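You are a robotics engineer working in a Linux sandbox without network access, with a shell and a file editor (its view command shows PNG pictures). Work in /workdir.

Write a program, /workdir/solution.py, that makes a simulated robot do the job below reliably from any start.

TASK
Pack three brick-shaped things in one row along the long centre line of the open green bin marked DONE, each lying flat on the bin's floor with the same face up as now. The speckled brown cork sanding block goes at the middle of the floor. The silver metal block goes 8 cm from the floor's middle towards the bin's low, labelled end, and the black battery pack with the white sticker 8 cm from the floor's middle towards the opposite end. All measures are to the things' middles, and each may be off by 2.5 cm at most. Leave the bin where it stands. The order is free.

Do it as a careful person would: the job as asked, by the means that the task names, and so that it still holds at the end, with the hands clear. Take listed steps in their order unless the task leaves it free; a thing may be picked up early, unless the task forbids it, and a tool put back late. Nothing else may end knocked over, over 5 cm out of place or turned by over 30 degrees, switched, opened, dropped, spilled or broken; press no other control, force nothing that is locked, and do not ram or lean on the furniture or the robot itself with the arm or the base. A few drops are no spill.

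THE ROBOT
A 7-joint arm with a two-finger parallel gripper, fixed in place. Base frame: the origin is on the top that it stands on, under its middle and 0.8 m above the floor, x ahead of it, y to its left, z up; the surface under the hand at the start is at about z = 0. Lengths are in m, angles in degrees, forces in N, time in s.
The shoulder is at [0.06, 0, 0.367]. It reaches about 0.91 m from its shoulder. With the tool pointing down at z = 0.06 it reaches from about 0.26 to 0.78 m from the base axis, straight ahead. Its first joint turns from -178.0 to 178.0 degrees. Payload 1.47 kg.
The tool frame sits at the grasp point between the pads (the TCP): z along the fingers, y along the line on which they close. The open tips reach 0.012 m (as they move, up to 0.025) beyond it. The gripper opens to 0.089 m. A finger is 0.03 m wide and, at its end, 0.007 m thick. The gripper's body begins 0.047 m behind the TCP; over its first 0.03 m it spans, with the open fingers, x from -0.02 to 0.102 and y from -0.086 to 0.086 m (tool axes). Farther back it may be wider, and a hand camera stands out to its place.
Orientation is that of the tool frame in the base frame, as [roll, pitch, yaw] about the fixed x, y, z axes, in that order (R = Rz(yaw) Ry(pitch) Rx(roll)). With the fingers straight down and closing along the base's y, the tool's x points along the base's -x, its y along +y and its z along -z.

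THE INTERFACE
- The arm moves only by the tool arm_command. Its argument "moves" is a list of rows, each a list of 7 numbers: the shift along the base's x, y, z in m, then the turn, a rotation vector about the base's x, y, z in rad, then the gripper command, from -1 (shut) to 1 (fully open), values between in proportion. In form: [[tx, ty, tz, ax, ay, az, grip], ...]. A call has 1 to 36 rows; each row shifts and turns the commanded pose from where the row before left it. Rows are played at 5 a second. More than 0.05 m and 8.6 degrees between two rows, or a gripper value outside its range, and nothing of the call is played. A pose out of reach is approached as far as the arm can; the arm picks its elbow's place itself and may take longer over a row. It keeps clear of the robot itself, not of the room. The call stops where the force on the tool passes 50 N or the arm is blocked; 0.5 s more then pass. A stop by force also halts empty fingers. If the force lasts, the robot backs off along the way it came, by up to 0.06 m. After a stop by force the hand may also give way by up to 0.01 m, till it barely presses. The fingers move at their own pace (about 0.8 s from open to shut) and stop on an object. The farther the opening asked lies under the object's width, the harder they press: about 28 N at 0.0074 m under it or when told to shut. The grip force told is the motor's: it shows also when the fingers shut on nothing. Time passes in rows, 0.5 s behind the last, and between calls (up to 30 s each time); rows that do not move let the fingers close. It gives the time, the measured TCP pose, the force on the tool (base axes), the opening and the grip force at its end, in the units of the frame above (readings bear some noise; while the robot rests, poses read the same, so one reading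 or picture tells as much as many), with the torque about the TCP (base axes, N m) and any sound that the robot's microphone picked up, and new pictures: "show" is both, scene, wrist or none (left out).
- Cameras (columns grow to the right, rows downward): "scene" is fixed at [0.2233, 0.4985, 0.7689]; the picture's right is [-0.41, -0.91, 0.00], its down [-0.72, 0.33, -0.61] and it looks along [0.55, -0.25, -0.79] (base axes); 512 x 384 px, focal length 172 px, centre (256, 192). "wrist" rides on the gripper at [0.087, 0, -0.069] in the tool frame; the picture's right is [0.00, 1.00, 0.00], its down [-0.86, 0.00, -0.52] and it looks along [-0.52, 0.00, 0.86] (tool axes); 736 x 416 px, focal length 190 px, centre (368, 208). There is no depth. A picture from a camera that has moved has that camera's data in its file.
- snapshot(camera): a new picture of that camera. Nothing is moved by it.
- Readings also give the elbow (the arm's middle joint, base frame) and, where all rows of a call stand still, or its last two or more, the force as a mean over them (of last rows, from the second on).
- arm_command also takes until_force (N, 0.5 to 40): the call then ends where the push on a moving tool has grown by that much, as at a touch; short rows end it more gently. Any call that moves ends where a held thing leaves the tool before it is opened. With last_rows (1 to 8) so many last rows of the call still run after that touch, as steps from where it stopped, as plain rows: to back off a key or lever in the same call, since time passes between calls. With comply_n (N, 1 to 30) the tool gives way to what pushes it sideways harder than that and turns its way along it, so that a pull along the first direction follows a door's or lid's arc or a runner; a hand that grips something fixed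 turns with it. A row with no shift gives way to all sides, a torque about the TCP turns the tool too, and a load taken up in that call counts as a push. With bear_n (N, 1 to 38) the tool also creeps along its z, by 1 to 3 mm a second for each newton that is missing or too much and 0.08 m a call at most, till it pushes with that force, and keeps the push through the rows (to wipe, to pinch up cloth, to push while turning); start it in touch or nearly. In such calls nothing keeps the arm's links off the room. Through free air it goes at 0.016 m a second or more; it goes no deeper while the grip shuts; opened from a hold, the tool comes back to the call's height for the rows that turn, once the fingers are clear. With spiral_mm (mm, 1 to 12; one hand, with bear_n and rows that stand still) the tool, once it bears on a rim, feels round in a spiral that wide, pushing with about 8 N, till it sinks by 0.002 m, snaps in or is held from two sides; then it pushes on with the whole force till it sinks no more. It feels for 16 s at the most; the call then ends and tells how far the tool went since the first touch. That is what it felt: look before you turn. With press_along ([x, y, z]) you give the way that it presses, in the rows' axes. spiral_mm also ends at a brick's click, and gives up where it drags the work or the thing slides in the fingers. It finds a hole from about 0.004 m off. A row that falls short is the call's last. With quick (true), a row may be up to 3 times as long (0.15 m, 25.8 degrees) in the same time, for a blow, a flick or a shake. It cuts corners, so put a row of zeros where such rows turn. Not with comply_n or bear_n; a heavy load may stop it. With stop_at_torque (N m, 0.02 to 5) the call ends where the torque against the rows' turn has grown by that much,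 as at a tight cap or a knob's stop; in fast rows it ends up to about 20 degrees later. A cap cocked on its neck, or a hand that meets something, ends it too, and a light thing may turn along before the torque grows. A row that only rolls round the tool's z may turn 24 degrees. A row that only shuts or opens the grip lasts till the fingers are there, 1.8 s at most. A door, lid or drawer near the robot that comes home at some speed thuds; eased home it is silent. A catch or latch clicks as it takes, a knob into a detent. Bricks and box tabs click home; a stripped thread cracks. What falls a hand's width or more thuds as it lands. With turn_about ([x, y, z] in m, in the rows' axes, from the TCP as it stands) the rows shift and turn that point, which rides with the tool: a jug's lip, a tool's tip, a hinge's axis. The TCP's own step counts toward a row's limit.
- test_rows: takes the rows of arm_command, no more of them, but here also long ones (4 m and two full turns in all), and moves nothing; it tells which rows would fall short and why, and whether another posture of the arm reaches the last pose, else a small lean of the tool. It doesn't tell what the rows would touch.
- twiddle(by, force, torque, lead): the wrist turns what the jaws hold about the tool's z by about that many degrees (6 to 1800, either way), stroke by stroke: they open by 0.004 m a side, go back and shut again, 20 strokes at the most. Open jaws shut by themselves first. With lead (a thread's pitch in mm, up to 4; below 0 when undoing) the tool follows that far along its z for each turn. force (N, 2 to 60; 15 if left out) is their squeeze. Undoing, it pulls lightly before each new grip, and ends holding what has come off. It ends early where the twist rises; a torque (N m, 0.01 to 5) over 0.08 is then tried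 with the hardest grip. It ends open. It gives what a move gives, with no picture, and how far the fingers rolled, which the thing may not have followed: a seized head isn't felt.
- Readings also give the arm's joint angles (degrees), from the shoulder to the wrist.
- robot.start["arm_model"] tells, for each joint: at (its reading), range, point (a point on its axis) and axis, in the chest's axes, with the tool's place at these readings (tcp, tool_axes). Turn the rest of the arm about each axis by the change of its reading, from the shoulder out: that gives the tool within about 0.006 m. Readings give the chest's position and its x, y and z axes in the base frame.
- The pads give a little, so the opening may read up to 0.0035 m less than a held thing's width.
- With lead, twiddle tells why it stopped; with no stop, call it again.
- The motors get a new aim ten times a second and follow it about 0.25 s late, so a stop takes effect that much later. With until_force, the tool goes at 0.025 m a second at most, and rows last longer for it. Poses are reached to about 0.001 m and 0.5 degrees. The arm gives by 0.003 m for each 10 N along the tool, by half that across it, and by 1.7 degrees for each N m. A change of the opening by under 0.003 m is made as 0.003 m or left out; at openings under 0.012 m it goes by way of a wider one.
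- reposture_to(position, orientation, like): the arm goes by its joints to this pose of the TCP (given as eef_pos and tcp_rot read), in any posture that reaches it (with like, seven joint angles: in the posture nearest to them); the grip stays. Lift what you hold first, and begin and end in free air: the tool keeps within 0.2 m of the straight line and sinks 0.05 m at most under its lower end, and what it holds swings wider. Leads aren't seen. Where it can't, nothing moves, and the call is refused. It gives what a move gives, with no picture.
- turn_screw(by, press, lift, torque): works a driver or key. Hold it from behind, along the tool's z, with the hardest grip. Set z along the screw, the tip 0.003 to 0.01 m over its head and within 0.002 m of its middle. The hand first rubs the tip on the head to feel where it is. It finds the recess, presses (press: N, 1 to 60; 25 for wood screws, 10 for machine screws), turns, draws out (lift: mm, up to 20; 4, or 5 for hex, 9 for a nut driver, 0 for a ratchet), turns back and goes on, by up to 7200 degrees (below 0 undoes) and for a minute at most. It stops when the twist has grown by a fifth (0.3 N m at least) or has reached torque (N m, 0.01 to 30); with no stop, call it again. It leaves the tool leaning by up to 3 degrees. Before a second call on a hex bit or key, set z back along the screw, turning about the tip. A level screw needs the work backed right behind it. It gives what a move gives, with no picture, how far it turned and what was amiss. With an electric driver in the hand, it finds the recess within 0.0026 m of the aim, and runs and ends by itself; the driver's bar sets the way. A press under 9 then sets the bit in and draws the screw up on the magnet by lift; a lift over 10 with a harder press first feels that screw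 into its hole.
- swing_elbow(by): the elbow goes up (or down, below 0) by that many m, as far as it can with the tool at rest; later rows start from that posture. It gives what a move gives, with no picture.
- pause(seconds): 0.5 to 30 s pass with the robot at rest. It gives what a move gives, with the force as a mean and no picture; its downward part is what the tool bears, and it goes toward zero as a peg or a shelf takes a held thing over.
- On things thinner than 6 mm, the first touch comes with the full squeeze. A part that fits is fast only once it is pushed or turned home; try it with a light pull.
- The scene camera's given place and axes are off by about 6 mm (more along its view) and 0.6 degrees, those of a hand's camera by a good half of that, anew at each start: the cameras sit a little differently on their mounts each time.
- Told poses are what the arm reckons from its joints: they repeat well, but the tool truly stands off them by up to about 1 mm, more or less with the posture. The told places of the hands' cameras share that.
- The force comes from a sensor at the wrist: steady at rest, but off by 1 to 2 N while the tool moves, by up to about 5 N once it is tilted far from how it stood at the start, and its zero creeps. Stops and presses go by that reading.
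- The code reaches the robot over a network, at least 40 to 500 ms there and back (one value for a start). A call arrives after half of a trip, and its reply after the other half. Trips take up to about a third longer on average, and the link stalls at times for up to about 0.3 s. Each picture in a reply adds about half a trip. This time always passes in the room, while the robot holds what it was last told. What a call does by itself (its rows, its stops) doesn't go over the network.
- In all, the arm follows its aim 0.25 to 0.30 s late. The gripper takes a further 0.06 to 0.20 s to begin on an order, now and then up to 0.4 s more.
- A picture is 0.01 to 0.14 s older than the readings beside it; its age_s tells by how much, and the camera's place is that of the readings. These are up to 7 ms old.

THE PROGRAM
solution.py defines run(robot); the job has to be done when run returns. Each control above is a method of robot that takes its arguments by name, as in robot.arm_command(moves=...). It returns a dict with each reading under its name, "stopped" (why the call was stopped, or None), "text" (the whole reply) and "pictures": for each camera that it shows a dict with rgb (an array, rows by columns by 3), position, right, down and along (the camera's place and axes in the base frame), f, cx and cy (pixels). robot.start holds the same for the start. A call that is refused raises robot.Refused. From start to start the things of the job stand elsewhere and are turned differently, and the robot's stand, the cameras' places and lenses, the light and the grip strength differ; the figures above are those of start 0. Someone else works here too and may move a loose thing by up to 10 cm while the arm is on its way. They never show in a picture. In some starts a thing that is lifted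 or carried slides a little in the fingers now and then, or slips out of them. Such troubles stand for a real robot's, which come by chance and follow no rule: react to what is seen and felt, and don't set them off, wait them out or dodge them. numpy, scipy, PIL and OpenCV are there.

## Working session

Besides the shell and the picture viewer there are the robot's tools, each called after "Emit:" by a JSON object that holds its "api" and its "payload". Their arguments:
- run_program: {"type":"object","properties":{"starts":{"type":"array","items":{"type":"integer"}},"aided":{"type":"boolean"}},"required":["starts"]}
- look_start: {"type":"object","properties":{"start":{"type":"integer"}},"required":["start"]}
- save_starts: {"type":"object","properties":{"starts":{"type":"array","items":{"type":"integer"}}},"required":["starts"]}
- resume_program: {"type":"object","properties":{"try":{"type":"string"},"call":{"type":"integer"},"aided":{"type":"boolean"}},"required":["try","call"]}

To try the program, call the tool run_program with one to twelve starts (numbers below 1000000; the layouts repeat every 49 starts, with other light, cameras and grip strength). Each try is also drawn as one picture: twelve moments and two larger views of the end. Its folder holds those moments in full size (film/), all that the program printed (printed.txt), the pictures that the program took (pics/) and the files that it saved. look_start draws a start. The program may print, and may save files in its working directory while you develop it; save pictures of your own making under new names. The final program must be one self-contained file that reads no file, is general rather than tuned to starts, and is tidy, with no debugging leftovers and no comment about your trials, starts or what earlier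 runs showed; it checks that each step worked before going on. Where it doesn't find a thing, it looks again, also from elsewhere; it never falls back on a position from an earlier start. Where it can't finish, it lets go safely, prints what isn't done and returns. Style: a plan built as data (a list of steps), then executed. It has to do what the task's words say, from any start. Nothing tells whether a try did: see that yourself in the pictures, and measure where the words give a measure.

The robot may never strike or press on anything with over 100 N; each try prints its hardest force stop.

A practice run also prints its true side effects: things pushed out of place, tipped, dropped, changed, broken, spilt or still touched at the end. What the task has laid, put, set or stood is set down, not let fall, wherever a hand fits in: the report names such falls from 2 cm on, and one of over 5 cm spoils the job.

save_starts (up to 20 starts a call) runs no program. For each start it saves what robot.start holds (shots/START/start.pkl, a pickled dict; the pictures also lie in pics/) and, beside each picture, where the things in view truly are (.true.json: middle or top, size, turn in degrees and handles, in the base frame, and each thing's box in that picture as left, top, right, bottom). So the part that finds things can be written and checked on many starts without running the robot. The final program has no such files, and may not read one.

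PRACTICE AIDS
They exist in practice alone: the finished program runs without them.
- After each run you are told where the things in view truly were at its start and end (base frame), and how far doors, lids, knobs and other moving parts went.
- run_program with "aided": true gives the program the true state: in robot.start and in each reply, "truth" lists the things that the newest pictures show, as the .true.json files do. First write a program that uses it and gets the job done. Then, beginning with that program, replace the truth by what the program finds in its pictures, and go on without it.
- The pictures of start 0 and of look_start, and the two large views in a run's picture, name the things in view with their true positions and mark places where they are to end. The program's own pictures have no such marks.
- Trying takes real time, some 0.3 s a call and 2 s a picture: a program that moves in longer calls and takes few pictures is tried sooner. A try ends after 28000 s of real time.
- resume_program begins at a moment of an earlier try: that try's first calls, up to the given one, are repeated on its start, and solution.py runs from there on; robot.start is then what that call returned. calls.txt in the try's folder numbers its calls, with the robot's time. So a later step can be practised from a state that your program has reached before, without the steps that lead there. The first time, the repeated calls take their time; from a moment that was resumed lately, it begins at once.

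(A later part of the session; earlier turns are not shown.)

```bash
cd /workdir && cat src/f_plans.py
```

```text
# ---------------------------------------------------------------- plans

HOVER = 0.07  # how far back along its axis the tool stops for a last look
RELEASE = 0.012  # how much wider than a thing the fingers open to let it go
CLEAR_OF_RIM = BIN_HEIGHT + 0.03
LIFT = 0.03  # how high a thing is lifted off, and from how high it is lowered by feel
NO_GATE = 4.0  # the cost of bringing a thing in over a high wall


@dataclass
class Plan:
    """A list of steps, each the name of a method of Packer and its arguments."""
    cost: float = np.inf
    steps: list = field(default_factory=list)


def cheapest(plans):
    return min([Plan(), *(plan for plan in plans if plan.cost < IMPOSSIBLE)], key=lambda plan: plan.cost)


def lowest(costs):
    return np.unravel_index(np.argmin(costs), costs.shape)


def turning(tool, tools):
    """A small cost for turning the tool from where it is."""
    return 0.1 * np.linalg.norm((tools - tool)[..., :3, :3], axis=(-2, -1))


def viewpoints(world, spot, extent, earlier=()):
    """Tool poses from which the hand camera sees a spot well and anew, with their costs."""
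    lean, sway, spin, distance = grid(range(-45, 46, 15), (-20, 0, 20), range(-135, 136, 27), (0, 0.06, 0.12, 0.2)).T
    tools = from_polar(polar_place(spot)[0], 0, 0, lean, sway, spin)
    rays = (tools @ frame(pitch=-0.7 * CAMERA_SLANT))[:, :3, 2]
    eyes = spot - rays * (0.14 + 0.75 * extent + distance)[:, None]
    tools[:, :3, 3] = eyes - tools[:, :3, :3] @ HAND_CAMERA
    around = spot + extent / 3 * grid((-1, 0, 1), (-1, 0, 1), (0,))
    hidden = np.min([box.ray_length(eyes[:, None], around - eyes[:, None]) for box in world.screens()
                     if box.distance(spot) > 0], 0) < 0.97
    costs = 8 * hidden.mean(1) + 4 * (1 + rays[:, 2]) + 5 * distance + (sway / 40) ** 2
    for tool in earlier:
        costs += 4 * np.exp(-np.sum((rays - unit(spot - placed(tool, HAND_CAMERA[None]))) ** 2, -1) / 0.4 ** 2)
    return tools, costs + pinch(tools[:, 2, 3], 0.07, 0.13)


@dataclass
class Grips:
    """Ways to grip a thing across one of its widths: tool poses in the thing's frame, and their costs."""
    width: float
    opening: float
    poses: np.ndarray
    costs: np.ndarray

    def only(self, index):
        return Grips(self.width, self.opening, self.poses[index], self.costs[index])

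    def best(self, extra_costs, count, prospects=0):
        order = np.argsort(self.costs + extra_costs + prospects)[:count]
        return Grips(self.width, self.opening, self.poses[order], (self.costs + extra_costs)[order])


def can_span(width):
    return width < FULL_OPENING - 0.012


def grips_on(thing, leans, rolls, offsets, heights):
    """Grips across each width that the fingers span. A lean keeps the pads flat on the thing; a roll doesn't."""
    face = FACES[face_of(thing.pose)]
    size = np.abs(face[:3, :3]) @ thing.size
    heights = sorted({*heights, max(size[2] - 0.028, heights[-1])})
    for turn, width, length in ((0, size[1], size[0]), (90, size[0], size[1])):
        if not can_span(width):
            continue
        side, lean, roll, offset, height = grid((0, 180), leans, rolls, offsets, heights).T
        poses = frame(yaw=turn + side) @ frame(offset * max(length / 2 - 0.01, 0.012), roll=roll, pitch=lean) @ TURNED_DOWN
        poses = backed(poses, tip_reach(width) - 0.006)
        spheres = hand_spheres(width)
        poses[:, 2, 3] += height + 0.004 - size[2] / 2 - placed(poses, spheres[:10, :3])[..., 2].min(1)
        points = placed(poses, spheres[:, :3])
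        depth = size[2] / 2 + 0.003 - np.sort(points[:, :10, 2].reshape(-1, 5, 2), 1)[:, :3].mean(1).max(1)
        palm = Box(np.eye(4), size).distance(points[:, FINGER_SPHERES:]) - spheres[FINGER_SPHERES:, 3]
        costs = (2 * pinch(depth, 0.005, 0.016) + 30 * np.maximum(depth - 0.028, 0) + pinch(palm.min(1), 0.004, 0.01)
                 + pinch(height, 0.002, 0.007) + (lean / 45) ** 2 + np.abs(roll) / 7 + 2 * offset ** 2)
        for opening in sorted({min(width + spare, FULL_OPENING) for spare in (0.016, 0.03)}):
            grips = Grips(width, opening, inverse(face) @ poses, costs + pinch(opening - width, 0.008, 0.028))
            yield grips.only(costs < IMPOSSIBLE)


def pushed(thing, tools, shift, count, friction=0.4):
    """The thing's poses as the shut fingers move on from each of these poses by the shift, count times."""
    spheres = hand_spheres(0)[:TIP_SPHERES]
    poses, each = np.repeat(thing.pose[None], len(tools), 0), np.arange(len(tools))
    gyration = 0.27 * np.hypot(*thing.size[:2])
    for index in range(1, count + 1):
        points = placed(inverse(poses) @ shifted(tools, index * shift), spheres[:, :3])
        nearest = np.clip(points, -thing.size / 2, thing.size / 2)
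        depths = spheres[:, 3] - np.linalg.norm(nearest - points, axis=-1)
        deepest = each, np.argmax(depths, 1)
        normal = unit((nearest - points)[deepest] * [1, 1, 0])
        tangent, lever = np.cross(UP, normal), np.cross(UP, nearest[deepest]) / gyration
        move = turned(inverse(poses), shift[:, None])[:, 0]
        sticking = move - lever * (dot(lever, move) / (1 + dot(lever, lever)))[:, None]
        slant = np.clip(dot(sticking, tangent) / np.maximum(dot(sticking, normal), 1e-9), -friction, friction)
        force = normal + tangent * slant[:, None]
        force *= (np.maximum(depths[deepest], 0) / np.maximum(1 + dot(lever, normal) * dot(lever, force), 0.5))[:, None]
        poses = poses @ frame(force[:, 0], force[:, 1], yaw=np.degrees(dot(lever, force) / gyration))
        yield poses


@dataclass
class Goals:
    """Poses at which a thing may be set down, their costs, and the poses from which it is carried to them."""
    poses: np.ndarray
    costs: np.ndarray
    gates: np.ndarray = None

    def prospects(self, grips):
        """For each grip, the least cost of a goal at which the fingers point downwards."""
        downwards = grips.poses[:, :3, 2] @ self.poses[:, 2, :3].T < -0.5
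        return np.where(downwards, self.costs, IMPOSSIBLE)


class Planner:
    """Plans the next handling of one thing."""

    def __init__(self, world, thing, tool):
        self.world, self.thing, self.tool, self.room = world, thing, tool, Room(world, without=thing)
        self.inside = world.in_bin(place_of(thing.pose))

    @cached_property
    def slots(self):
        """The thing at its place in the bin; from outside it comes in over the low end."""
        thing = self.thing
        x, y, yaw = grid((0, -0.005, 0.005, -0.01, 0.01, -0.015, 0.015), (0, -0.009, 0.009), range(0, 360, 90)).T
        poses = self.world.bin.pose @ frame(thing.slot + x, y, BIN_FLOOR + thing.size[2] / 2, yaw=yaw)
        along_row = thing.size[(yaw // 90 % 2).astype(int)]
        costs = (np.hypot(x, y) / 0.012) ** 2 + np.abs(y) * 30 + IMPOSSIBLE * (np.hypot(x, y) > 0.016)
        costs += self.room.load_strain(thing, poses) + 3 * (along_row > 0.08)
        if thing.slot:  # the fingers need room beside the middle thing
            costs += pinch(np.abs(thing.slot + x) - along_row / 2, 0.052, 0.064)
        gates = self.world.bin.pose @ frame(-(BIN_LENGTH + along_row) / 2 - 0.035, 0, 0.04 + thing.size[2] / 2, yaw=yaw)
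        free = costs < IMPOSSIBLE
        return Goals(poses[free], costs[free], None if self.inside else gates[free])

    def turns_left(self, poses):
        """How often the thing has to be set down on another face till it lies the right way up."""
        on_side = 1 if can_span(self.thing.size[0]) else 2
        return np.array([0, 2, on_side, on_side, 1, 1])[face_of(poses)]

    def asides(self):
        """The thing on free mat nearby, on each of its faces."""
        steps, origin = np.arange(-7, 8) * 0.05, self.thing.pose
        spots = place_of(origin) * [1, 1, 0] + grid(steps, steps, (0,))
        room = np.minimum.reduce([self.room.gap(spots[:, None] + 0.03 * UP, 0), chart_value(self.world.bench.inside, spots),
                                  chart_value(self.world.bench.clutter_gap, spots)])
        bearing, radius = polar_place(spots)
        costs = (pinch(room, 0.06, 0.14) + IMPOSSIBLE * self.world.in_bin(spots) + np.linalg.norm(spots - place_of(origin), axis=1)
                 + ((radius - 0.48) / 0.2) ** 2 + pinch(180 - np.abs(bearing), 65, 110) + self.room.wall(spots[:, None], 0.12))
        poses = np.vstack([resting_poses(self.thing, spot, np.arange(0, 360, 30) + yaw_of(origin))
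                           for spot in spots[np.argsort(costs)[:2]]])
        return Goals(poses, 10 * self.turns_left(poses) + self.room.load_strain(self.thing, poses, 0.04))

    def gate_costs(self, grip_poses, gates, width):
        return self.room.strain(gates @ grip_poses, width, 0.03) + self.room.load_strain(self.thing, gates, 0.03)

    def setting_costs(self, grips, goals):
        """For each grip and goal, the cost of lowering the thing there and letting go."""
        tools, prospects = goals.poses @ grips.poses[:, None], goals.prospects(grips)
        strains = np.zeros(tools.shape[:2])
        for height in (0, 0.025, 0.05, CLEAR_OF_RIM):
            left = np.maximum(strains, prospects) < IMPOSSIBLE
            strains[left] = np.maximum(strains[left], self.room.strain(shifted(tools[left], height * UP), grips.width + RELEASE))
        if goals.gates is not None:
            gates, same = np.unique(goals.gates, axis=0, return_inverse=True)
            strains += np.minimum(self.gate_costs(grips.poses[:, None], gates, grips.width), NO_GATE)[:, same.ravel()]
        return strains + prospects

    def taking_costs(self, grips, poses, lifted, backs=(0, 0.02, 0.045, HOVER)):
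        """For each pose of the thing and each grip, the cost of reaching in and, if so asked, lifting it out."""
        tools = backed(poses[..., None, :, :] @ grips.poses, backs)
        costs = self.room.strain(tools, grips.opening).max(-1)
        if lifted:
            costs += self.room.load_strain(self.thing, tools @ inverse(grips.poses)[:, None], 0.005, -0.005).max(-1)
        return costs

    def reach_in(self, grips, index):
        tool = self.thing.pose @ grips.poses[index]
        return [("travel", backed(tool, HOVER), grips.opening, tool), ("confirm", self.thing), ("advance", tool),
                ("grip", self.thing, grips.width)]

    def pick(self, goals):
        """Lifts the thing in a grip in which it can also be set down at one of the goals."""
        plans = []
        for grips in grips_on(self.thing, (0, -10, 10, -20, 20, -35, 35, -45, 45, -55, 55), (-7, 0, 7), (-0.5, 0, 0.5), (0.004, 0.008)):
            costs = self.taking_costs(grips, self.thing.pose, True) + turning(self.tool, self.thing.pose @ grips.poses)
            grips = grips.best(costs, 80, goals.prospects(grips).min(1, initial=IMPOSSIBLE))
            costs = grips.costs + self.setting_costs(grips, goals).min(1, initial=IMPOSSIBLE)
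            plans.append(Plan(costs.min(), self.reach_in(grips, np.argmin(costs)) + [("lift", self.thing)]))
        return cheapest(plans)

    def deliver(self, grip, width, goals, landmark=None):
        """Carries the held thing to the best of the goals and sets it down there."""
        costs = self.setting_costs(Grips(width, width, grip[None], np.zeros(1)), goals)[0]
        if costs.min(initial=IMPOSSIBLE) >= IMPOSSIBLE:
            return Plan()
        index = np.argmin(costs + turning(self.tool, goals.poses @ grip))
        tool = goals.poses[index] @ grip
        over = shifted(tool, LIFT * UP)
        steps = [("confirm", landmark)] if landmark else []
        steps += [("travel", over, None, tool), ("lower", goals.poses[index]), ("let_go",)]
        if goals.gates is not None:
            gate = goals.gates[index] @ grip
            direct, *by_gate = (self.room.route(*ends, width, self.thing, grip)[0]
                                for ends in ((self.tool, over), (self.tool, gate), (gate, over)))
            if sum(by_gate) + self.gate_costs(grip, goals.gates[index], width) < direct + 3:
                steps.insert(0, ("travel", gate))
        return Plan(costs[index], steps)

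    @cached_property
    def later_grips(self):
        """Grips to judge a place by: those that serve for the bin, and leaning ones that serve for a drag."""
        sets = []
        for grips in grips_on(self.thing, (-20, 0, 20), (0,), (0,), (0.007,)):
            if grips.opening >= min(grips.width + 0.02, FULL_OPENING):
                sets.append(grips.best(np.minimum(self.setting_costs(grips, self.slots).min(1), 14), 6))
        grips = list(grips_on(self.thing, (-50, -25, 25, 50), (0,), (-0.8, 0.8), (0.005,)))[1]
        return sets + [grips.best(10, 16)]

    def awkwardness(self, poses):
        """What it would cost to pack the thing from these poses; finite even where that can't be done yet."""
        costs = np.min([(self.taking_costs(grips, poses, True, (0, HOVER)) + grips.costs).min(-1)
                        for grips in self.later_grips], 0)
        costs = np.where(costs < IMPOSSIBLE, np.minimum(costs, 25), 25 + 4 * np.log1p(np.maximum(costs - IMPOSSIBLE, 0)))
        return costs + self.room.load_strain(self.thing, poses, 0.03, 0)

    def drag(self):
        """Grips the thing where that is possible and draws it over the mat to a better place."""
        thing, share = self.thing, np.linspace(0, 1, 7)
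        heading, distance, turn = grid(np.radians(range(0, 360, 30)), (0.04, 0.09, 0.15), (-60, -30, 0, 30, 60)).T[..., None]
        ways = shifted(thing.pose @ frame(yaw=turn * share), (distance * share)[..., None] * np.stack(
            [np.cos(heading), np.sin(heading), 0 * heading], -1))
        costs = (self.room.load_strain(thing, ways[:, 1:], 0.012, 0).max(1) + self.awkwardness(ways[:, -1])
                 + 5 * distance[:, 0] + np.abs(turn[:, 0]) / 120)
        ways, costs = ways[np.argsort(costs)[:70]], np.sort(costs)[:70]
        plans = []
        for grips in grips_on(thing, range(-60, 61, 10), (-15, -8, 0, 8, 15), (-0.95, -0.5, 0, 0.5, 0.95), (0.003, 0.007)):
            grips = grips.best(self.taking_costs(grips, thing.pose, False), 14)
            if grips.costs[0] >= IMPOSSIBLE:
                continue
            tools = ways[:, None] @ grips.poses[:, None]
            totals = costs[:, None] + grips.costs / 2 + np.maximum(
                self.room.strain(tools[:, :, 1:], grips.width).max(-1),
                self.room.strain(backed(tools[:, :, -1], (0, 0.03, HOVER)), grips.width + RELEASE).max(-1)) / 2
            totals[totals > IMPOSSIBLE / 2 - 1] = np.inf
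            way, index = lowest(totals)
            path = [*shifted(tools[way, index], 0.002 * UP), tools[way, index, -1]]
            plans.append(Plan(totals.min() + 3, self.reach_in(grips, index) + [
                ("slide", path, thing, ways[way, -1]), ("let_go",)]))
        return cheapest(plans)

    def push_starts(self):
        """Poses of the shut fingers beside the thing, each with the direction into its nearest side."""
        thing, spheres = self.thing, hand_spheres(0)
        side, along, gap, height, lean, spin = grid(range(4), (-0.8, -0.4, 0, 0.4, 0.8), (0.015, 0.023, 0.034), (0.005, 0.014),
                                                    (-45, -25, 0, 25, 38, 50), (-90, 0, 90)).T
        depth, breadth = thing.size[side.astype(int) % 2] / 2, thing.size[1 - side.astype(int) % 2] / 2
        beside = thing.pose @ frame(yaw=90 * side) @ frame(depth + gap, along * breadth)
        tools = from_polar(polar_place(place_of(thing.pose))[0], 0, 0, lean, 0, spin)
        tools[:, :3, 3] = place_of(beside)
        tools = backed(tools, tip_reach(0) - 0.003)
        tools[:, 2, 3] += height + 0.004 - placed(tools, spheres[:10, :3])[..., 2].min(1)
        costs = self.room.strain(backed(tools, (0, HOVER)), 0).max(-1) + (lean / 60) ** 2
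        points = placed(backed(tools, (0, 0.015, 0.03)), spheres[:, :3])
        costs += pinch((thing.boxes()[0].distance(points) - spheres[:, 3]).min((1, 2)), 0.003, 0.007)
        keep = (costs < IMPOSSIBLE) & (height < thing.size[2] - 0.012)
        return tools[keep], yaw_of(beside[keep]) + 180, costs[keep]

    def push(self):
        """Nudges the thing with the shut fingers, where no grip reaches it."""
        tools, inward, costs = self.push_starts()
        if not len(tools):
            return Plan()
        index, slant = grid(range(len(tools)), (-50, -25, 0, 25, 50)).T
        tools, costs, stride = tools[index.astype(int)], costs[index.astype(int)], 0.0025
        shift = stride * frame(yaw=inward[index.astype(int)] + slant)[:, :3, 0]
        plans, in_the_way = [], np.zeros(len(tools))
        for count, poses in enumerate(pushed(self.thing, tools, shift, 48), 1):
            if count % 8:
                continue
            ends = shifted(tools, count * shift)
            in_the_way = np.maximum(in_the_way, self.room.strain(backed(ends, (0, HOVER)), 0).max(-1)
                                    + self.room.load_strain(self.thing, poses, 0.012, 0))
            free = np.flatnonzero(in_the_way < IMPOSSIBLE)
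            if not len(free):
                break
            outcomes = np.round(np.c_[poses[free, :2, 3] / 0.01, yaw_of(poses[free]) / 10])
            _, first, same = np.unique(outcomes, axis=0, return_index=True, return_inverse=True)
            totals = (costs + in_the_way)[free] / 2 + self.awkwardness(poses[free[first]])[same.ravel()]
            best = free[np.argmin(totals)]
            plans.append(Plan(totals.min() + 5 + 10 * count * stride, [
                ("travel", backed(tools[best], HOVER), 0.0, tools[best]), ("confirm", self.thing), ("advance", tools[best]),
                ("slide", [ends[best], shifted(ends[best], -2 * shift[best])], self.thing, poses[best]), ("let_go",)]))
        return cheapest(plans)

    def is_worth_shifting(self):
        """Whether the thing lies flat, and some grip could set it in its place."""
        return self.thing.pose[2, 2] > 0.99 and any(
            self.setting_costs(grips, self.slots).min(initial=IMPOSSIBLE) < IMPOSSIBLE
            for grips in grips_on(self.thing, (-20, 0, 20), (0,), (-0.5, 0, 0.5), (0.008,)))

    def next_handling(self):
        """A pick for the bin if there is an easy one; else the best way to a pose that allows one."""
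        plans, turns_left = [self.pick(self.slots)], self.turns_left(self.thing.pose)
        if not plans[0].steps and (self.inside or turns_left):
            asides = self.asides()
            asides.costs[self.turns_left(asides.poses) >= turns_left + self.inside] = IMPOSSIBLE
            plans.append(self.pick(asides))
        for plan, good_enough in ((self.drag, 10), (self.push, 18)):
            if cheapest(plans).cost > (IMPOSSIBLE if self.inside else good_enough) and self.is_worth_shifting():
                plans.append(plan())
        return cheapest(plans)
```

```bash
cd /workdir && cat src/g_run.py src/z_dev.py
```

```text
# ---------------------------------------------------------------- doing it

ALLOWED_ERROR, AIMED_ERROR = 0.025, 0.019
MAX_ROWS, MAX_HANDLINGS = 36, 30


class Setback(Exception):
    """A step didn't work out, so the handling has to be planned anew."""


class NotFound(Exception):
    """The search for a thing has come to nothing."""


class Arm:
    """Moves the tool through poses and keeps the latest readings."""

    def __init__(self, robot):
        self.robot, self.opening = robot, FULL_OPENING
        self.take(robot.start)

    def take(self, reply):
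        self.tool = frame(*reply["eef_pos"], *reply["tcp_rot"])
        self.width, self.joints, self.elbow = reply["gripper_width"], np.array(reply["joint angles"]), np.array(reply["elbow"])
        return reply["stopped"]

    def rows(self, poses, stride, degrees):
        rows, grip = [], float(np.clip(2 * self.opening / FULL_OPENING - 1, -1, 1))
        for last, pose in zip([self.tool, *poses], poses):
            shift, turn = place_of(pose) - place_of(last), Rotation.from_matrix((pose @ inverse(last))[:3, :3])
            count = 1 + int(max(np.linalg.norm(shift) / stride, np.degrees(turn.magnitude()) / degrees))
            rows += [[*(shift / count).tolist(), *(turn.as_rotvec() / count).tolist(), grip]] * count
        return rows

    def reaches(self, poses):
        kept = np.unique(np.linspace(0, len(poses) - 1, MAX_ROWS).round().astype(int))
        return "fall short" not in self.robot.test_rows(moves=self.rows([poses[i] for i in kept], 4, 180))["text"]

    def move(self, poses, stride=0.04, **options):
        """Moves through the poses; returns why the arm stopped early, if it did."""
        rows = self.rows(poses, stride, 8)
        for first in range(0, len(rows), MAX_ROWS):
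            stopped = self.take(self.robot.arm_command(moves=rows[first:first + MAX_ROWS], **options))
            if stopped:
                return stopped

    def swing(self, tool):
        """Goes by the joints to this pose, with the elbow up."""
        angles = Rotation.from_matrix(tool[:3, :3]).as_euler("xyz", degrees=True)
        return self.take(self.robot.reposture_to(position=place_of(tool).tolist(), orientation=angles.tolist(),
                                                 like=posture(tool)[0].tolist()))

    def raise_elbow(self):
        """Brings the elbow back up, where the plans take it to be."""
        if np.linalg.norm(self.elbow - posture(self.tool)[1]) > 0.08:
            return self.take(self.robot.swing_elbow(by=0.3))

    def open_to(self, opening):
        if abs(opening - self.opening) > 1e-4:
            self.opening = opening
            self.move([self.tool])

    def off_posture(self, degrees):
        return np.abs(self.joints - posture(self.tool)[0])[:3].max() > degrees

    def off_pose(self, tool):
        return np.linalg.norm((self.tool - tool)[:3] * [0.05, 0.05, 0.05, 1]) > 0.005

    def picture(self, camera):
        return self.robot.snapshot(camera=camera)["pictures"][camera]


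class Packer:
    """Carries out the steps; each one checks its own outcome and raises Setback if that is wrong."""

    def __init__(self, robot):
        self.robot, self.arm, self.world = robot, Arm(robot), World()
        self.held = self.grip_pose = self.grip_width = None
        self.askew = False  # the held thing didn't come to rest as its grip promised
        self.way_out = None  # direction and height by which the hand leaves a tight place
        self.correction = np.eye(4)  # what the last look changed about the running plan's poses
        self.mount_errors = []

    def carry_out(self, steps):
        try:
            for action, *arguments in steps:
                getattr(self, action)(*arguments)
        finally:
            self.correction = np.eye(4)

    # looking

    def hand_view(self, picture):
        view = View(picture, (self.arm.tool, self.arm.width))
        if len(self.mount_errors) < 7 and self.held is None:
            self.mount_errors.append(mount_error(view))
        view.correct(np.median(self.mount_errors, 0))
        return view

    def observe(self):
        self.check_grip(self.arm.take(self.robot.pause(seconds=0.5)))
        view = self.hand_view(self.arm.picture("wrist"))
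        if self.held:
            self.held.pose = self.arm.tool @ inverse(self.grip_pose)
        self.world.update(view, self.held)
        return view

    def survey(self):
        pictures = self.robot.start["pictures"]
        self.world.update(View(pictures["scene"]))
        self.world.update(self.hand_view(pictures["wrist"]))

    def look_at(self, spot, extent, earlier):
        """Takes a view of the spot, from elsewhere than the earlier tool poses; None if there is no way to one."""
        arm, room = self.arm, Room(self.world)
        for _ in range(4):
            tools, costs = viewpoints(self.world, spot, extent, earlier)
            costs += room.strain(tools, FULL_OPENING, 0.05) + turning(arm.tool, tools)
            swings = costs + room.swing_strain(arm.joints, posture(tools)[0], arm.opening)
            by_joints = arm.off_posture(20) and swings.min() < costs.min() + 5
            if costs.min() >= IMPOSSIBLE:
                break
            earlier.append(tools[np.argmin(swings if by_joints else costs)])
            try:
                if by_joints:
                    self.swing(earlier[-1])
                self.travel(earlier[-1], FULL_OPENING)
                return self.observe()
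            except Setback as setback:
                print(f"Going for a look: {setback}.")

    def examine(self, thing, earlier):
        """Looks at the thing from near, and from several sides if it may have tumbled."""
        views, thing.doubt, thing.support = [], max(thing.doubt, 2 * CONFIRMED), 0
        for _ in range(4 if thing.disturbed else 1):
            view = self.look_at(place_of(thing.pose), thing.size[0], earlier)
            views += [view] if view else []
            if thing.disturbed and len(views) > 1:
                self.world.seek_tumbled(thing, views[-3:])
                if thing.doubt <= CONFIRMED:
                    return

    def locate(self, thing):
        """Finds the thing's pose anew; if it isn't where it was, searches the bench for it."""
        world, earlier = self.world, []
        world.bench.searched[:] = False
        for _ in range(24):
            if thing.pose is None:
                world.update(View(self.arm.picture("scene")))
            if thing.pose is None:
                spot = world.next_to_search(thing, place_of(self.arm.tool))
                if spot is None:
                    break
                self.look_at(spot, 0.3, earlier)
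            else:
                spot = place_of(thing.pose)
                self.examine(thing, earlier)
                if thing.doubt <= CONFIRMED:
                    return
            if thing.support == 0:
                world.bench.searched |= np.linalg.norm(CHART - spot[:2], axis=-1) < 0.06
                if thing.pose is not None:
                    world.forget(thing)
        raise NotFound(f"the {thing.name} wasn't found")

    def confirm(self, thing):
        """A last look before the hand goes in; small changes correct the plan, large ones end it."""
        before, corners = thing.pose, CORNERS * thing.size
        self.observe()
        if thing.doubt > CONFIRMED or np.abs(placed(thing.pose, corners) - placed(before, corners)).max() > 0.007:
            raise Setback(f"the {thing.name} isn't where it was")
        self.correction = thing.pose @ inverse(before)

    def check_grip(self, stopped):
        if self.held and (self.arm.width < self.grip_width - 0.007 or "left the tool" in str(stopped)):
            thing, self.held = self.held, None
            pose = self.arm.tool @ inverse(self.grip_pose)
            thing.pose = frame(*self.world.resting_at(thing, place_of(pose)), yaw=yaw_of(pose))
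            thing.doubt, thing.support, thing.disturbed = 0.05, 0, True
            self.way_out = self.way_out or (UP, max(self.arm.tool[2, 3], CLEAR_OF_RIM))
            raise Setback(f"the {thing.name} slipped out of the fingers")

    # moving

    def arrive(self, stopped, tool):
        self.check_grip(stopped)
        if stopped or self.arm.off_pose(tool):
            self.world.failed.append(tool)
            raise Setback(stopped or "the arm fell short")

    def swing(self, goal):
        try:
            self.arrive(self.arm.swing(goal), goal)
        except self.robot.Refused as refusal:
            self.arrive(str(refusal), goal)

    def travel(self, goal, opening=None, beyond=None):
        """Goes through free air to the goal, provided that the arm also reaches the pose beyond it."""
        arm, room = self.arm, Room(self.world, without=self.held)
        goal, beyond = self.correction @ goal, self.correction @ (goal if beyond is None else beyond)
        opening = arm.opening if opening is None else opening
        cost, route = room.route(arm.tool, goal, max(opening, arm.width), self.held, self.grip_pose)
        if cost == np.inf or not self.follow(route, opening, beyond):
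            if self.held is None and room.swing_strain(arm.joints, posture(goal)[0], max(opening, arm.width)) < IMPOSSIBLE:
                self.swing(goal)
            if arm.off_pose(goal) or not self.follow(np.array([goal, goal]), opening, beyond):
                self.arrive("there is no way to that pose", beyond)

    def follow(self, route, opening, beyond):
        """Goes along the route in legs, with the elbow kept up; False at a leg that the arm can't take."""
        arm, swept = self.arm, np.cumsum(np.abs(np.diff(polar_place(place_of(route))[0])))
        legs = np.split(route[1:], np.flatnonzero(np.diff(swept // (swept[-1] / (1 + swept[-1] // 50) + 1))) + 1)
        for leg in legs:
            self.check_grip(arm.raise_elbow())
            if not arm.reaches([*leg, beyond] if leg is legs[-1] else leg):
                return False
            arm.opening = opening
            self.arrive(arm.move(leg), leg[-1])
        return True

    def advance(self, tool):
        tool = self.correction @ tool
        self.way_out = (-tool[:3, 2], self.arm.tool[2, 3])
        self.arrive(self.arm.move([backed(tool, HOVER)]) or self.arm.move([tool], until_force=5), tool)

    def grip(self, thing, width):
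        self.grip_width = width
        self.arm.open_to(width - 0.015)
        if not -0.006 < self.arm.width - width < 0.008:
            thing.disturbed = True
            raise Setback(f"the fingers didn't close squarely on the {thing.name}")

    def lift(self, thing):
        self.held, self.askew, self.grip_pose = thing, False, inverse(thing.pose) @ self.arm.tool
        thing.set_down, direction = False, self.way_out[0]
        goal = shifted(self.arm.tool, direction * LIFT / direction[2])
        self.arrive(self.arm.move([goal], 0.015), goal)
        thing.pose, self.way_out = self.arm.tool @ inverse(self.grip_pose), None

    def slide(self, path, thing, outcome):
        path = self.correction @ np.array(path)
        thing.pose, thing.doubt, thing.disturbed = self.correction @ outcome, 0.05, True
        self.arrive(self.arm.move(path, until_force=14), path[-1])

    def lower(self, pose):
        """Lowers the held thing to this pose till it is felt to rest."""
        pose = self.correction @ pose
        tool = pose @ self.grip_pose
        self.way_out = (UP, self.arm.tool[2, 3])
        stopped = self.arm.move([shifted(tool, -0.012 * UP)], 0.003, until_force=3)
        self.check_grip(stopped)
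        self.askew = self.arm.tool[2, 3] > tool[2, 3] + 0.014
        if not stopped or self.askew and self.world.in_bin(place_of(pose)):
            self.askew = True
            raise Setback(f"the {self.held.name} didn't come to rest where it should")
        thing, self.held, self.way_out = self.held, None, (UP, tool[2, 3] + CLEAR_OF_RIM)
        thing.pose, thing.set_down, thing.disturbed = pose, True, self.askew or face_of(pose) > 0

    def let_go(self):
        if self.grip_width is not None:
            self.arm.open_to(min(max(self.grip_width, self.arm.width) + RELEASE, FULL_OPENING))
        self.grip_width = None
        self.back_out()

    def back_out(self):
        (direction, height), self.way_out = self.way_out, None
        goal = shifted(self.arm.tool, direction * max(height - self.arm.tool[2, 3], 0) / direction[2])
        self.arrive(self.arm.move([goal], 0.015), goal)

    def recover(self):
        """Gets the hand out of a tight place after a setback."""
        if self.way_out is not None:
            self.carry_out([("back_out",) if self.held else ("let_go",)])
        if self.held:
            self.held.pose = self.arm.tool @ inverse(self.grip_pose)

    def put_down_here(self):
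        """The last resort for a held thing: straight down till it rests, then let go."""
        thing, height = self.held, self.arm.tool[2, 3]
        self.check_grip(self.arm.move([shifted(self.arm.tool, -height * UP)], 0.004, until_force=3))
        self.held, self.way_out = None, (UP, max(height, CLEAR_OF_RIM))
        thing.pose, thing.doubt, thing.disturbed = self.arm.tool @ inverse(self.grip_pose), 0.05, True
        self.let_go()

    # the job

    def is_packed(self, thing, error=AIMED_ERROR):
        return thing.set_down and thing is not self.held and self.world.slot_error(thing) < error

    def next_plan(self, thing):
        world = self.world
        if self.held:
            planner, hold = Planner(world, self.held, self.arm.tool), (self.grip_pose, self.grip_width)
            plan = planner.deliver(*hold, planner.slots, world.bin) if world.bin.doubt <= CONFIRMED and not self.askew else Plan()
            plan = plan if plan.steps else planner.deliver(*hold, planner.asides())
            return plan if plan.steps else Plan(0, [("put_down_here",)])
        if world.bin.doubt > CONFIRMED:
            self.locate(world.bin)
        self.locate(thing)
        if self.is_packed(thing) or world.bin.doubt > CONFIRMED:
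            return Plan(0)
        return Planner(world, thing, self.arm.tool).next_handling()

    def pack(self, thing):
        """Plans and carries out handlings till the thing is seen in its place, or nothing more can be tried."""
        self.world.failed.clear()
        for attempt in range(MAX_HANDLINGS + 3):
            try:
                self.recover()
                if attempt >= MAX_HANDLINGS and self.held is None:
                    return
                plan = Plan(0, [("put_down_here",)]) if attempt > MAX_HANDLINGS else self.next_plan(thing)
                if self.is_packed(thing) or plan.cost == np.inf:
                    return
                self.carry_out(plan.steps)
            except (Setback, self.robot.Refused) as setback:
                print(f"Packing the {thing.name}: {setback}; planning anew.")
            except NotFound as missing:
                print(f"Packing the {thing.name}: {missing}.")
                return

    def inspect(self):
        """A look at the whole bin from above."""
        if self.world.bin.pose is not None:
            self.look_at(place_of(self.world.bin.pose), BIN_LENGTH, [])

    def put_right(self):
        """Packs whatever the inspection didn't show in its place."""
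        left = [thing for thing in self.world.bricks if not self.is_packed(thing)]
        self.carry_out([("pack", thing) for thing in left] + [("inspect",)] * bool(left))

    def report(self):
        undone = [thing.name for thing in self.world.bricks if not self.is_packed(thing, ALLOWED_ERROR)]
        print("Not done: " + ", ".join(f"the {name} isn't in its place" for name in undone) + "." if undone
              else "All three things lie in their places in the bin.")


def run(robot):
    packer = Packer(robot)
    battery, cork, silver = packer.world.bricks
    packer.carry_out([("survey",), ("inspect",), ("pack", battery), ("pack", cork), ("pack", silver),
                      ("inspect",), ("put_right",), ("put_right",), ("report",)])


# ======== DEV LOGGING (not part of the final program) ========
import time as _time
np.set_printoptions(suppress=True, precision=3, linewidth=200)
_NAMES = {'cork sanding block': ('sanding block', 0), 'silver block': ('hinge block', 0), 'battery pack': ('battery pack', 90), 'bin': ('parts bin', 90)}
_S = {'truth': {}, 't': 0, 'n': 0}
_VERBOSE = VERBOSE_FLAG
import builtins as _b
def print(*a, **k):
    with open('log.txt', 'a') as f: _b.print(*a, file=f)
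    if str(a[0]).startswith(('Not done', 'CRASH')): _b.print(*a)
_run = run
def run(robot):
    import traceback
    try: _run(robot)
    except Exception:
        print(traceback.format_exc()); print('CRASH', traceback.format_exc()[-200:])


def _wrap_method(cls, name, before=None, after=None):
    old = getattr(cls, name)
    def new(self, *a, **k):
        if before: before(self, *a, **k)
        r = old(self, *a, **k)
        if after: after(self, r, *a, **k)
        return r
    setattr(cls, name, new)


def _pic(self, camera):
    r = self.robot.snapshot(camera=camera)
    _S['truth'] = {t['name']: t for t in r.get('truth', [])}
    _S['n'] += 1
    import json
    with open('views.jsonl', 'a') as f: f.write(json.dumps({'n': _S['n'], 'cam': camera, 'tool': self.tool.tolist(), 'w': self.width, 'truth': _S['truth'], 'pos': list(map(float, r['pictures'][camera]['position'])), 'held': bool(self.opening < self.width - 0.003)}) + '\n')
    return r['pictures'][camera]
Arm.picture = _pic


def _take(self, r, reply):
    _S['t'] = reply['time_s']; _S['reply'] = reply
    if reply['stopped']: print('      stop:', reply['stopped'].replace('the force on the tool changed by as much as was ask', 'TOUCH' + ' ' * 60)[:50].strip(), reply['eef_pos'], 'F', reply['force'], 'w', reply['gripper_width'])
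_wrap_method(Arm, 'take', after=_take)


def _upd(self, r, view, held=None):
    o = '    pic%d %s' % (_S['n'], 'W' if view.hand else 'S')
    for th in self.things:
        n, dy = _NAMES[th.name]
        if th.pose is None: o += ' | %s --' % th.name[:3]; continue
        o += ' | %s d%.0f s%.2f' % (th.name[:3], min(th.doubt * 1000, 99), th.support)
        if n in _S['truth']:
            T = _S['truth'][n]; e = (place_of(th.pose) - T['centre']) * 1000
            o += ' e(%.0f,%.0f%s)%.0f' % (e[0], e[1], '' if th.is_bin else ',%.0f' % e[2], wrap(yaw_of(th.pose) - T['yaw'] - dy, 360 if th.is_bin else 180))
            if T['tilt'] > 1: o += ' TILT%.0f' % T['tilt']
        elif not _S['truth']: o += ' (%.3f,%.3f)' % tuple(place_of(th.pose)[:2])
    if _VERBOSE: print(o)
_wrap_method(World, 'update', after=_upd)
_wrap_method(Packer, 'travel', after=lambda s, r, g, *a: _VERBOSE and print('  t%.0f at' % _S['t'], np.round(to_polar(g), 2), 'dq', np.round(s.arm.joints - posture(s.arm.tool)[0])))
_wrap_method(Packer, 'swing', after=lambda s, r, g: _VERBOSE and print('  t%.0f swung' % _S['t']))
_wrap_method(Packer, 'grip', after=lambda s, r, th, w: _VERBOSE and print('  grip w %.4f of %.3f' % (s.arm.width, w), _S['reply']['finger_force'], 'F', _S['reply']['force']))
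_wrap_method(Packer, 'lower', after=lambda s, r, pose: print('  rest dz %.1f' % (1000 * (s.arm.tool - pose @ s.grip_pose)[2, 3])))
_wrap_method(Arm, 'raise_elbow', before=lambda s: _S.update(e=(np.linalg.norm(s.elbow - posture(s.tool)[1]), _S['t'], s.tool)), after=lambda s, r: _VERBOSE and _S['e'][0] > .08 and print('    elbow %.2f -> %.2f in %.1fs, tool moved %.1f' % (_S['e'][0], np.linalg.norm(s.elbow - posture(s.tool)[1]), _S['t'] - _S['e'][1], 1000 * np.linalg.norm(place_of(s.tool - _S['e'][2]))), 'dq', np.round(s.joints - posture(s.tool)[0])))
def _tum(s, r, th, views):
    n, dy = _NAMES[th.name]; T = _S['truth'].get(n)
    print('    tumbled fit', th.name[:3], 'd%.0f s%.2f' % (th.doubt * 1000, th.support), 'face', face_of(th.pose), 'tilt %.0f' % np.degrees(np.arccos(min(th.pose[2, 2], 1))), *(('e', np.round((place_of(th.pose) - T['centre']) * 1000), 'true tilt', T['tilt']) if T else ()))
_wrap_method(World, 'seek_tumbled', after=_tum)
def _plan(s, p, th):
    ks = [x[0] for x in p.steps]
    kind = 'pick' if 'lift' in ks else 'deliver' if 'lower' in ks else 'down' if 'put_down_here' in ks else 'drag' if 'grip' in ks else 'push' if ks else 'err %.4f' % s.world.slot_error(th)
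    x = ''
    if 'advance' in ks: x = np.round(to_polar(p.steps[2][1]), 2)
    if 'lower' in ks:
        rel = inverse(s.world.bin.pose) @ p.steps[ks.index('lower')][1]; x = '%s yaw %.0f face %d %s' % (np.round(rel[:2, 3] * 1000), yaw_of(rel), face_of(rel), 'gate' if ks.count('travel') > 1 else 'over')
    if 'slide' in ks:
        o = p.steps[ks.index('slide')][3]; x = '%s move %s %.0f' % (x, np.round(place_of(o - th.pose)[:2], 3), wrap(yaw_of(o) - yaw_of(th.pose)))
    print('t%.0f PLAN' % _S['t'], th.name[:6], '%.1f' % p.cost, kind, x)
_wrap_method(Packer, 'next_plan', after=_plan)
_wrap_method(Arm, 'reaches', after=lambda s, r, poses: r or print('      test_rows:', s.robot.test_rows(moves=s.rows([poses[i] for i in np.unique(np.linspace(0, len(poses) - 1, MAX_ROWS).round().astype(int))], 4, 180))['text'][:300], len(poses)))
```

```bash
cd /workdir && cut -c1-220 runs/015_start33/log.txt | grep -v "^    pic" | tail -120 | head -70
```

```text
t232 PLAN silver 7.9 drag [-172.3     0.24    0.03   -9.91    1.33   -7.54] move [-0.078 -0.045] 60
  t241 at [-172.68    0.25    0.1    -9.92    1.26   -7.18] dq [ 35.  -0. -36.  -0.  -3.  -0.   2.]
  grip w 0.0447 of 0.045 22.5 F [-0.5, 0.6, 0.3]
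  t261 swung
  t262 at [-157.21    0.32    0.17   -3.27  -19.74  -90.6 ] dq [ 4.  0. -6. -1. -5.  0.  6.]
  t270 at [-147.17    0.3     0.21    7.46  -23.73   33.95] dq [ 7.  0. -9. -1. -8.  2.  8.]
    tumbled fit sil d4 s0.92 face 0 tilt 0 e [ 0. -0.  0.] true tilt 0
t272 PLAN silver 1.8 pick [-165.63    0.32    0.03   14.57  -13.85  -42.63]
  t277 at [-162.42    0.3     0.1    13.79  -14.63  -45.84] dq [  -8.   -7.  -21.   -6. -137.   30.  105.]
  grip w 0.0699 of 0.070 22.5 F [-0.3, 0.4, 1.0]
t285 PLAN silver 0.2 deliver [-85.   0.] yaw -90 face 0 gate
    elbow 0.10 -> 0.10 in 1.0s, tool moved 0.4 dq [-19.  -3.  21.   1.  23.  -3. -18.]
    elbow 0.27 -> 0.27 in 1.0s, tool moved 0.8 dq [-47. -22.  49.  -1.  54.   6. -46.]
      test_rows: would fall short: row 1, 3, 6 (row 1: the arm would meet the robot's body; short by 0.022 m and 2.0 degrees; another posture of the arm reaches the last pose) 12
Packing the silver block: there is no way to that pose; planning anew.
t302 PLAN silver 0.5 deliver [-85.   0.] yaw 90 face 0 over
    elbow 0.27 -> 0.27 in 1.9s, tool moved 0.0 dq [-47. -22.  49.  -1.  54.   6. -46.]
      test_rows: would fall short: row 2 (row 2: the arm would meet the robot's body; short by 0.011 m and 6.0 degrees; another posture of the arm reaches the last pose) 14
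Packing the silver block: there is no way to that pose; planning anew.
t307 PLAN silver 4.2 deliver [-85.   0.] yaw -90 face 0 over
    elbow 0.27 -> 0.27 in 1.7s, tool moved 0.0 dq [-47. -22.  49.  -1.  54.   6. -46.]
      test_rows: would fall short: row 1, 2, 3, 4, 5, 6, 7, 8 (row 1: the arm would meet the robot's body; short by 0.034 m and 6.0 degrees; another posture of the arm reaches the last pose) 8
Packing the silver block: there is no way to that pose; planning anew.
t311 PLAN silver 0.0 deliver [238. -31.] yaw -161 face 0 over
    elbow 0.27 -> 0.27 in 1.6s, tool moved 0.0 dq [-47. -22.  49.  -1.  54.   6. -46.]
      test_rows: would fall short: row 1, 2, 3, 4, 5, 6, 7, 8, 9, 10, 11, 12, 13, 14, 15 (row 1: the arm would meet the robot's body; short by 0.02 m and 0.0 degrees; another posture of the arm reaches the last pose) 15
Packing the silver block: there is no way to that pose; planning anew.
t313 PLAN silver 0.0 deliver [238. -31.] yaw -131 face 0 over
    elbow 0.27 -> 0.27 in 1.6s, tool moved 0.0 dq [-47. -22.  49.  -1.  54.   6. -46.]
      test_rows: would fall short: row 1, 2, 3, 4, 5, 6, 7, 8, 9, 10, 11, 12, 13, 14 (row 1: the arm would meet the robot's body; short by 0.022 m and 2.0 degrees; another posture of the arm reaches the last pose) 14
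Packing the silver block: there is no way to that pose; planning anew.
t314 PLAN silver 0.0 deliver [ 63. 212.] yaw -131 face 0 over
    elbow 0.27 -> 0.27 in 2.1s, tool moved 0.0 dq [-47. -22.  49.  -1.  54.   6. -46.]
      test_rows: would fall short: row 1, 3, 4, 5, 8 (row 1: the arm would meet the robot's body; short by 0.021 m and 1.0 degrees; another posture of the arm reaches the last pose) 20
Packing the silver block: there is no way to that pose; planning anew.
t317 PLAN silver 0.1 deliver [ 63. 212.] yaw -161 face 0 over
    elbow 0.27 -> 0.27 in 2.0s, tool moved 0.0 dq [-47. -22.  49.  -1.  54.   6. -46.]
      test_rows: would fall short: row 1, 3, 4, 5 (row 1: the arm would meet the robot's body; short by 0.021 m and 0.0 degrees; another posture of the arm reaches the last pose) 20
Packing the silver block: there is no way to that pose; planning anew.
t319 PLAN silver 0.0 deliver [ 63. 212.] yaw -101 face 0 over
    elbow 0.27 -> 0.27 in 2.0s, tool moved 0.0 dq [-47. -22.  49.  -1.  54.   6. -46.]
      test_rows: would fall short: row 1, 2, 3, 4, 5, 7, 8, 9 (row 1: the arm would meet the robot's body; short by 0.021 m and 2.0 degrees; another posture of the arm reaches the last pose) 20
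Packing the silver block: there is no way to that pose; planning anew.
t321 PLAN silver 0.0 deliver [ 63. 212.] yaw -71 face 0 over
    elbow 0.27 -> 0.27 in 2.1s, tool moved 0.0 dq [-47. -22.  49.  -1.  54.   6. -46.]
      test_rows: would fall short: row 1, 2, 3, 4, 5, 6, 7, 8, 9, 10, 11 (row 1: the arm would meet the robot's body; short by 0.009 m and 4.0 degrees; another posture of the arm reaches the last pose) 19
Packing the silver block: there is no way to that pose; planning anew.
t323 PLAN silver 0.1 deliver [238. -31.] yaw 169 face 0 over
    elbow 0.27 -> 0.27 in 1.6s, tool moved 0.0 dq [-47. -22.  49.  -1.  54.   6. -46.]
      test_rows: would fall short: row 1, 2, 3, 4, 5, 6, 7, 8, 9, 10, 11 (row 1: the arm would meet the robot's body; short by 0.02 m and 2.0 degrees; another posture of the arm reaches the last pose) 15
Packing the silver block: there is no way to that pose; planning anew.
t324 PLAN silver 0.0 deliver [238. -31.] yaw -71 face 0 over
    elbow 0.27 -> 0.27 in 1.6s, tool moved 0.0 dq [-47. -22.  49.  -1.  54.   6. -46.]
      test_rows: would fall short: row 1, 2, 3, 4, 5, 6, 7, 8, 9, 10, 11, 12, 13, 14, 15 (row 1: the arm would meet the robot's body; short by 0.022 m and 7.0 degrees; another posture of the arm reaches the last pose) 15
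Packing the silver block: there is no way to that pose; planning anew.
t326 PLAN silver 0.0 deliver [ 63. 212.] yaw 79 face 0 over
    elbow 0.27 -> 0.27 in 2.0s, tool moved 0.0 dq [-47. -22.  49.  -1.  54.   6. -46.]
      test_rows: would fall short: row 1, 2, 3, 4, 5, 6, 7, 8, 9, 10, 11, 12, 13, 14, 15, 16, 17, 18, 19 (row 1: the arm would meet the robot's body; short by 0.02 m and 10.0 degrees; another posture of the arm reaches t
Packing the silver block: there is no way to that pose; planning anew.
t328 PLAN silver 0.0 deliver [238. -31.] yaw -41 face 0 over
    elbow 0.27 -> 0.27 in 1.6s, tool moved 0.0 dq [-47. -22.  49.  -1.  54.   6. -46.]
      test_rows: would fall short: row 2, 3, 4, 5, 6, 7, 8, 9, 10, 11, 12, 13, 14, 15 (row 2: the arm would meet the robot's body; short by 0.021 m and 9.0 degrees; another posture of the arm reaches the last pose) 15
Packing the silver block: there is no way to that pose; planning anew.
t330 PLAN silver 0.0 deliver [ 63. 212.] yaw -41 face 0 over
    elbow 0.27 -> 0.27 in 2.1s, tool moved 0.0 dq [-47. -22.  49.  -1.  54.   6. -46.]
      test_rows: would fall short: row 1, 2, 3, 4, 5, 6, 7, 8, 9, 10, 11 (row 1: the arm would meet the robot's body; short by 0.009 m and 5.0 degrees; another posture of the arm reaches the last pose) 19
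Packing the silver block: there is no way to that pose; planning anew.
t332 PLAN silver 0.1 deliver [238. -31.] yaw -101 face 0 over
    elbow 0.27 -> 0.27 in 1.6s, tool moved 0.0 dq [-47. -22.  49.  -1.  54.   6. -46.]
      test_rows: would fall short: row 1, 2, 3, 4, 5, 6, 7, 8, 9, 10, 11, 12, 13, 14 (row 1: the arm would meet the robot's body; short by 0.022 m and 5.0 degrees; another posture of the arm reaches the last pose) 14
```

```bash
cd /workdir && grep -h "Going for\|Packing" runs/015*/log.txt | sed 's/Packing the [a-z ]*://' | cut -c1-200 | sort | uniq -c | sort -rn; grep -n -B3 -A3 "Going for" runs/015*/log.txt | grep -v "pic" | cut -c1-200 | head -50
```

```text
     23  there is no way to that pose; planning anew.
      9 Going for a look: it found no way there; nothing moved.
      4  the silver block slipped out of the fingers; planning anew.
      4  the cork sanding block slipped out of the fingers; planning anew.
      3  the battery pack slipped out of the fingers; planning anew.
      1  the silver block isn't where it was; planning anew.
      1  the cork sanding block isn't where it was; planning anew.
      1  the battery pack didn't come to rest where it should; planning anew.
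runs/015_start33/log.txt-65-  t194 at [110.1    0.38   0.25  -5.06  19.37  14.95] dq [-41.  -2.  41.  -1.   6.   2.  -6.]
runs/015_start33/log.txt:67:Going for a look: it found no way there; nothing moved.
runs/015_start33/log.txt:68:Going for a look: it found no way there; nothing moved.
runs/015_start33/log.txt:69:Going for a look: it found no way there; nothing moved.
runs/015_start33/log.txt:70:Going for a look: it found no way there; nothing moved.
runs/015_start33/log.txt:72:Going for a look: it found no way there; nothing moved.
runs/015_start33/log.txt:73:Going for a look: it found no way there; nothing moved.
runs/015_start33/log.txt:74:Going for a look: it found no way there; nothing moved.
runs/015_start33/log.txt:75:Going for a look: it found no way there; nothing moved.
runs/015_start33/log.txt:77:Going for a look: it found no way there; nothing moved.
runs/015_start33/log.txt-78-  t206 swung
runs/015_start33/log.txt-79-  t208 at [125.95   0.31   0.34  -4.38  35.3  -14.1 ] dq [-2.  0.  3. -0.  1.  0. -3.]
```

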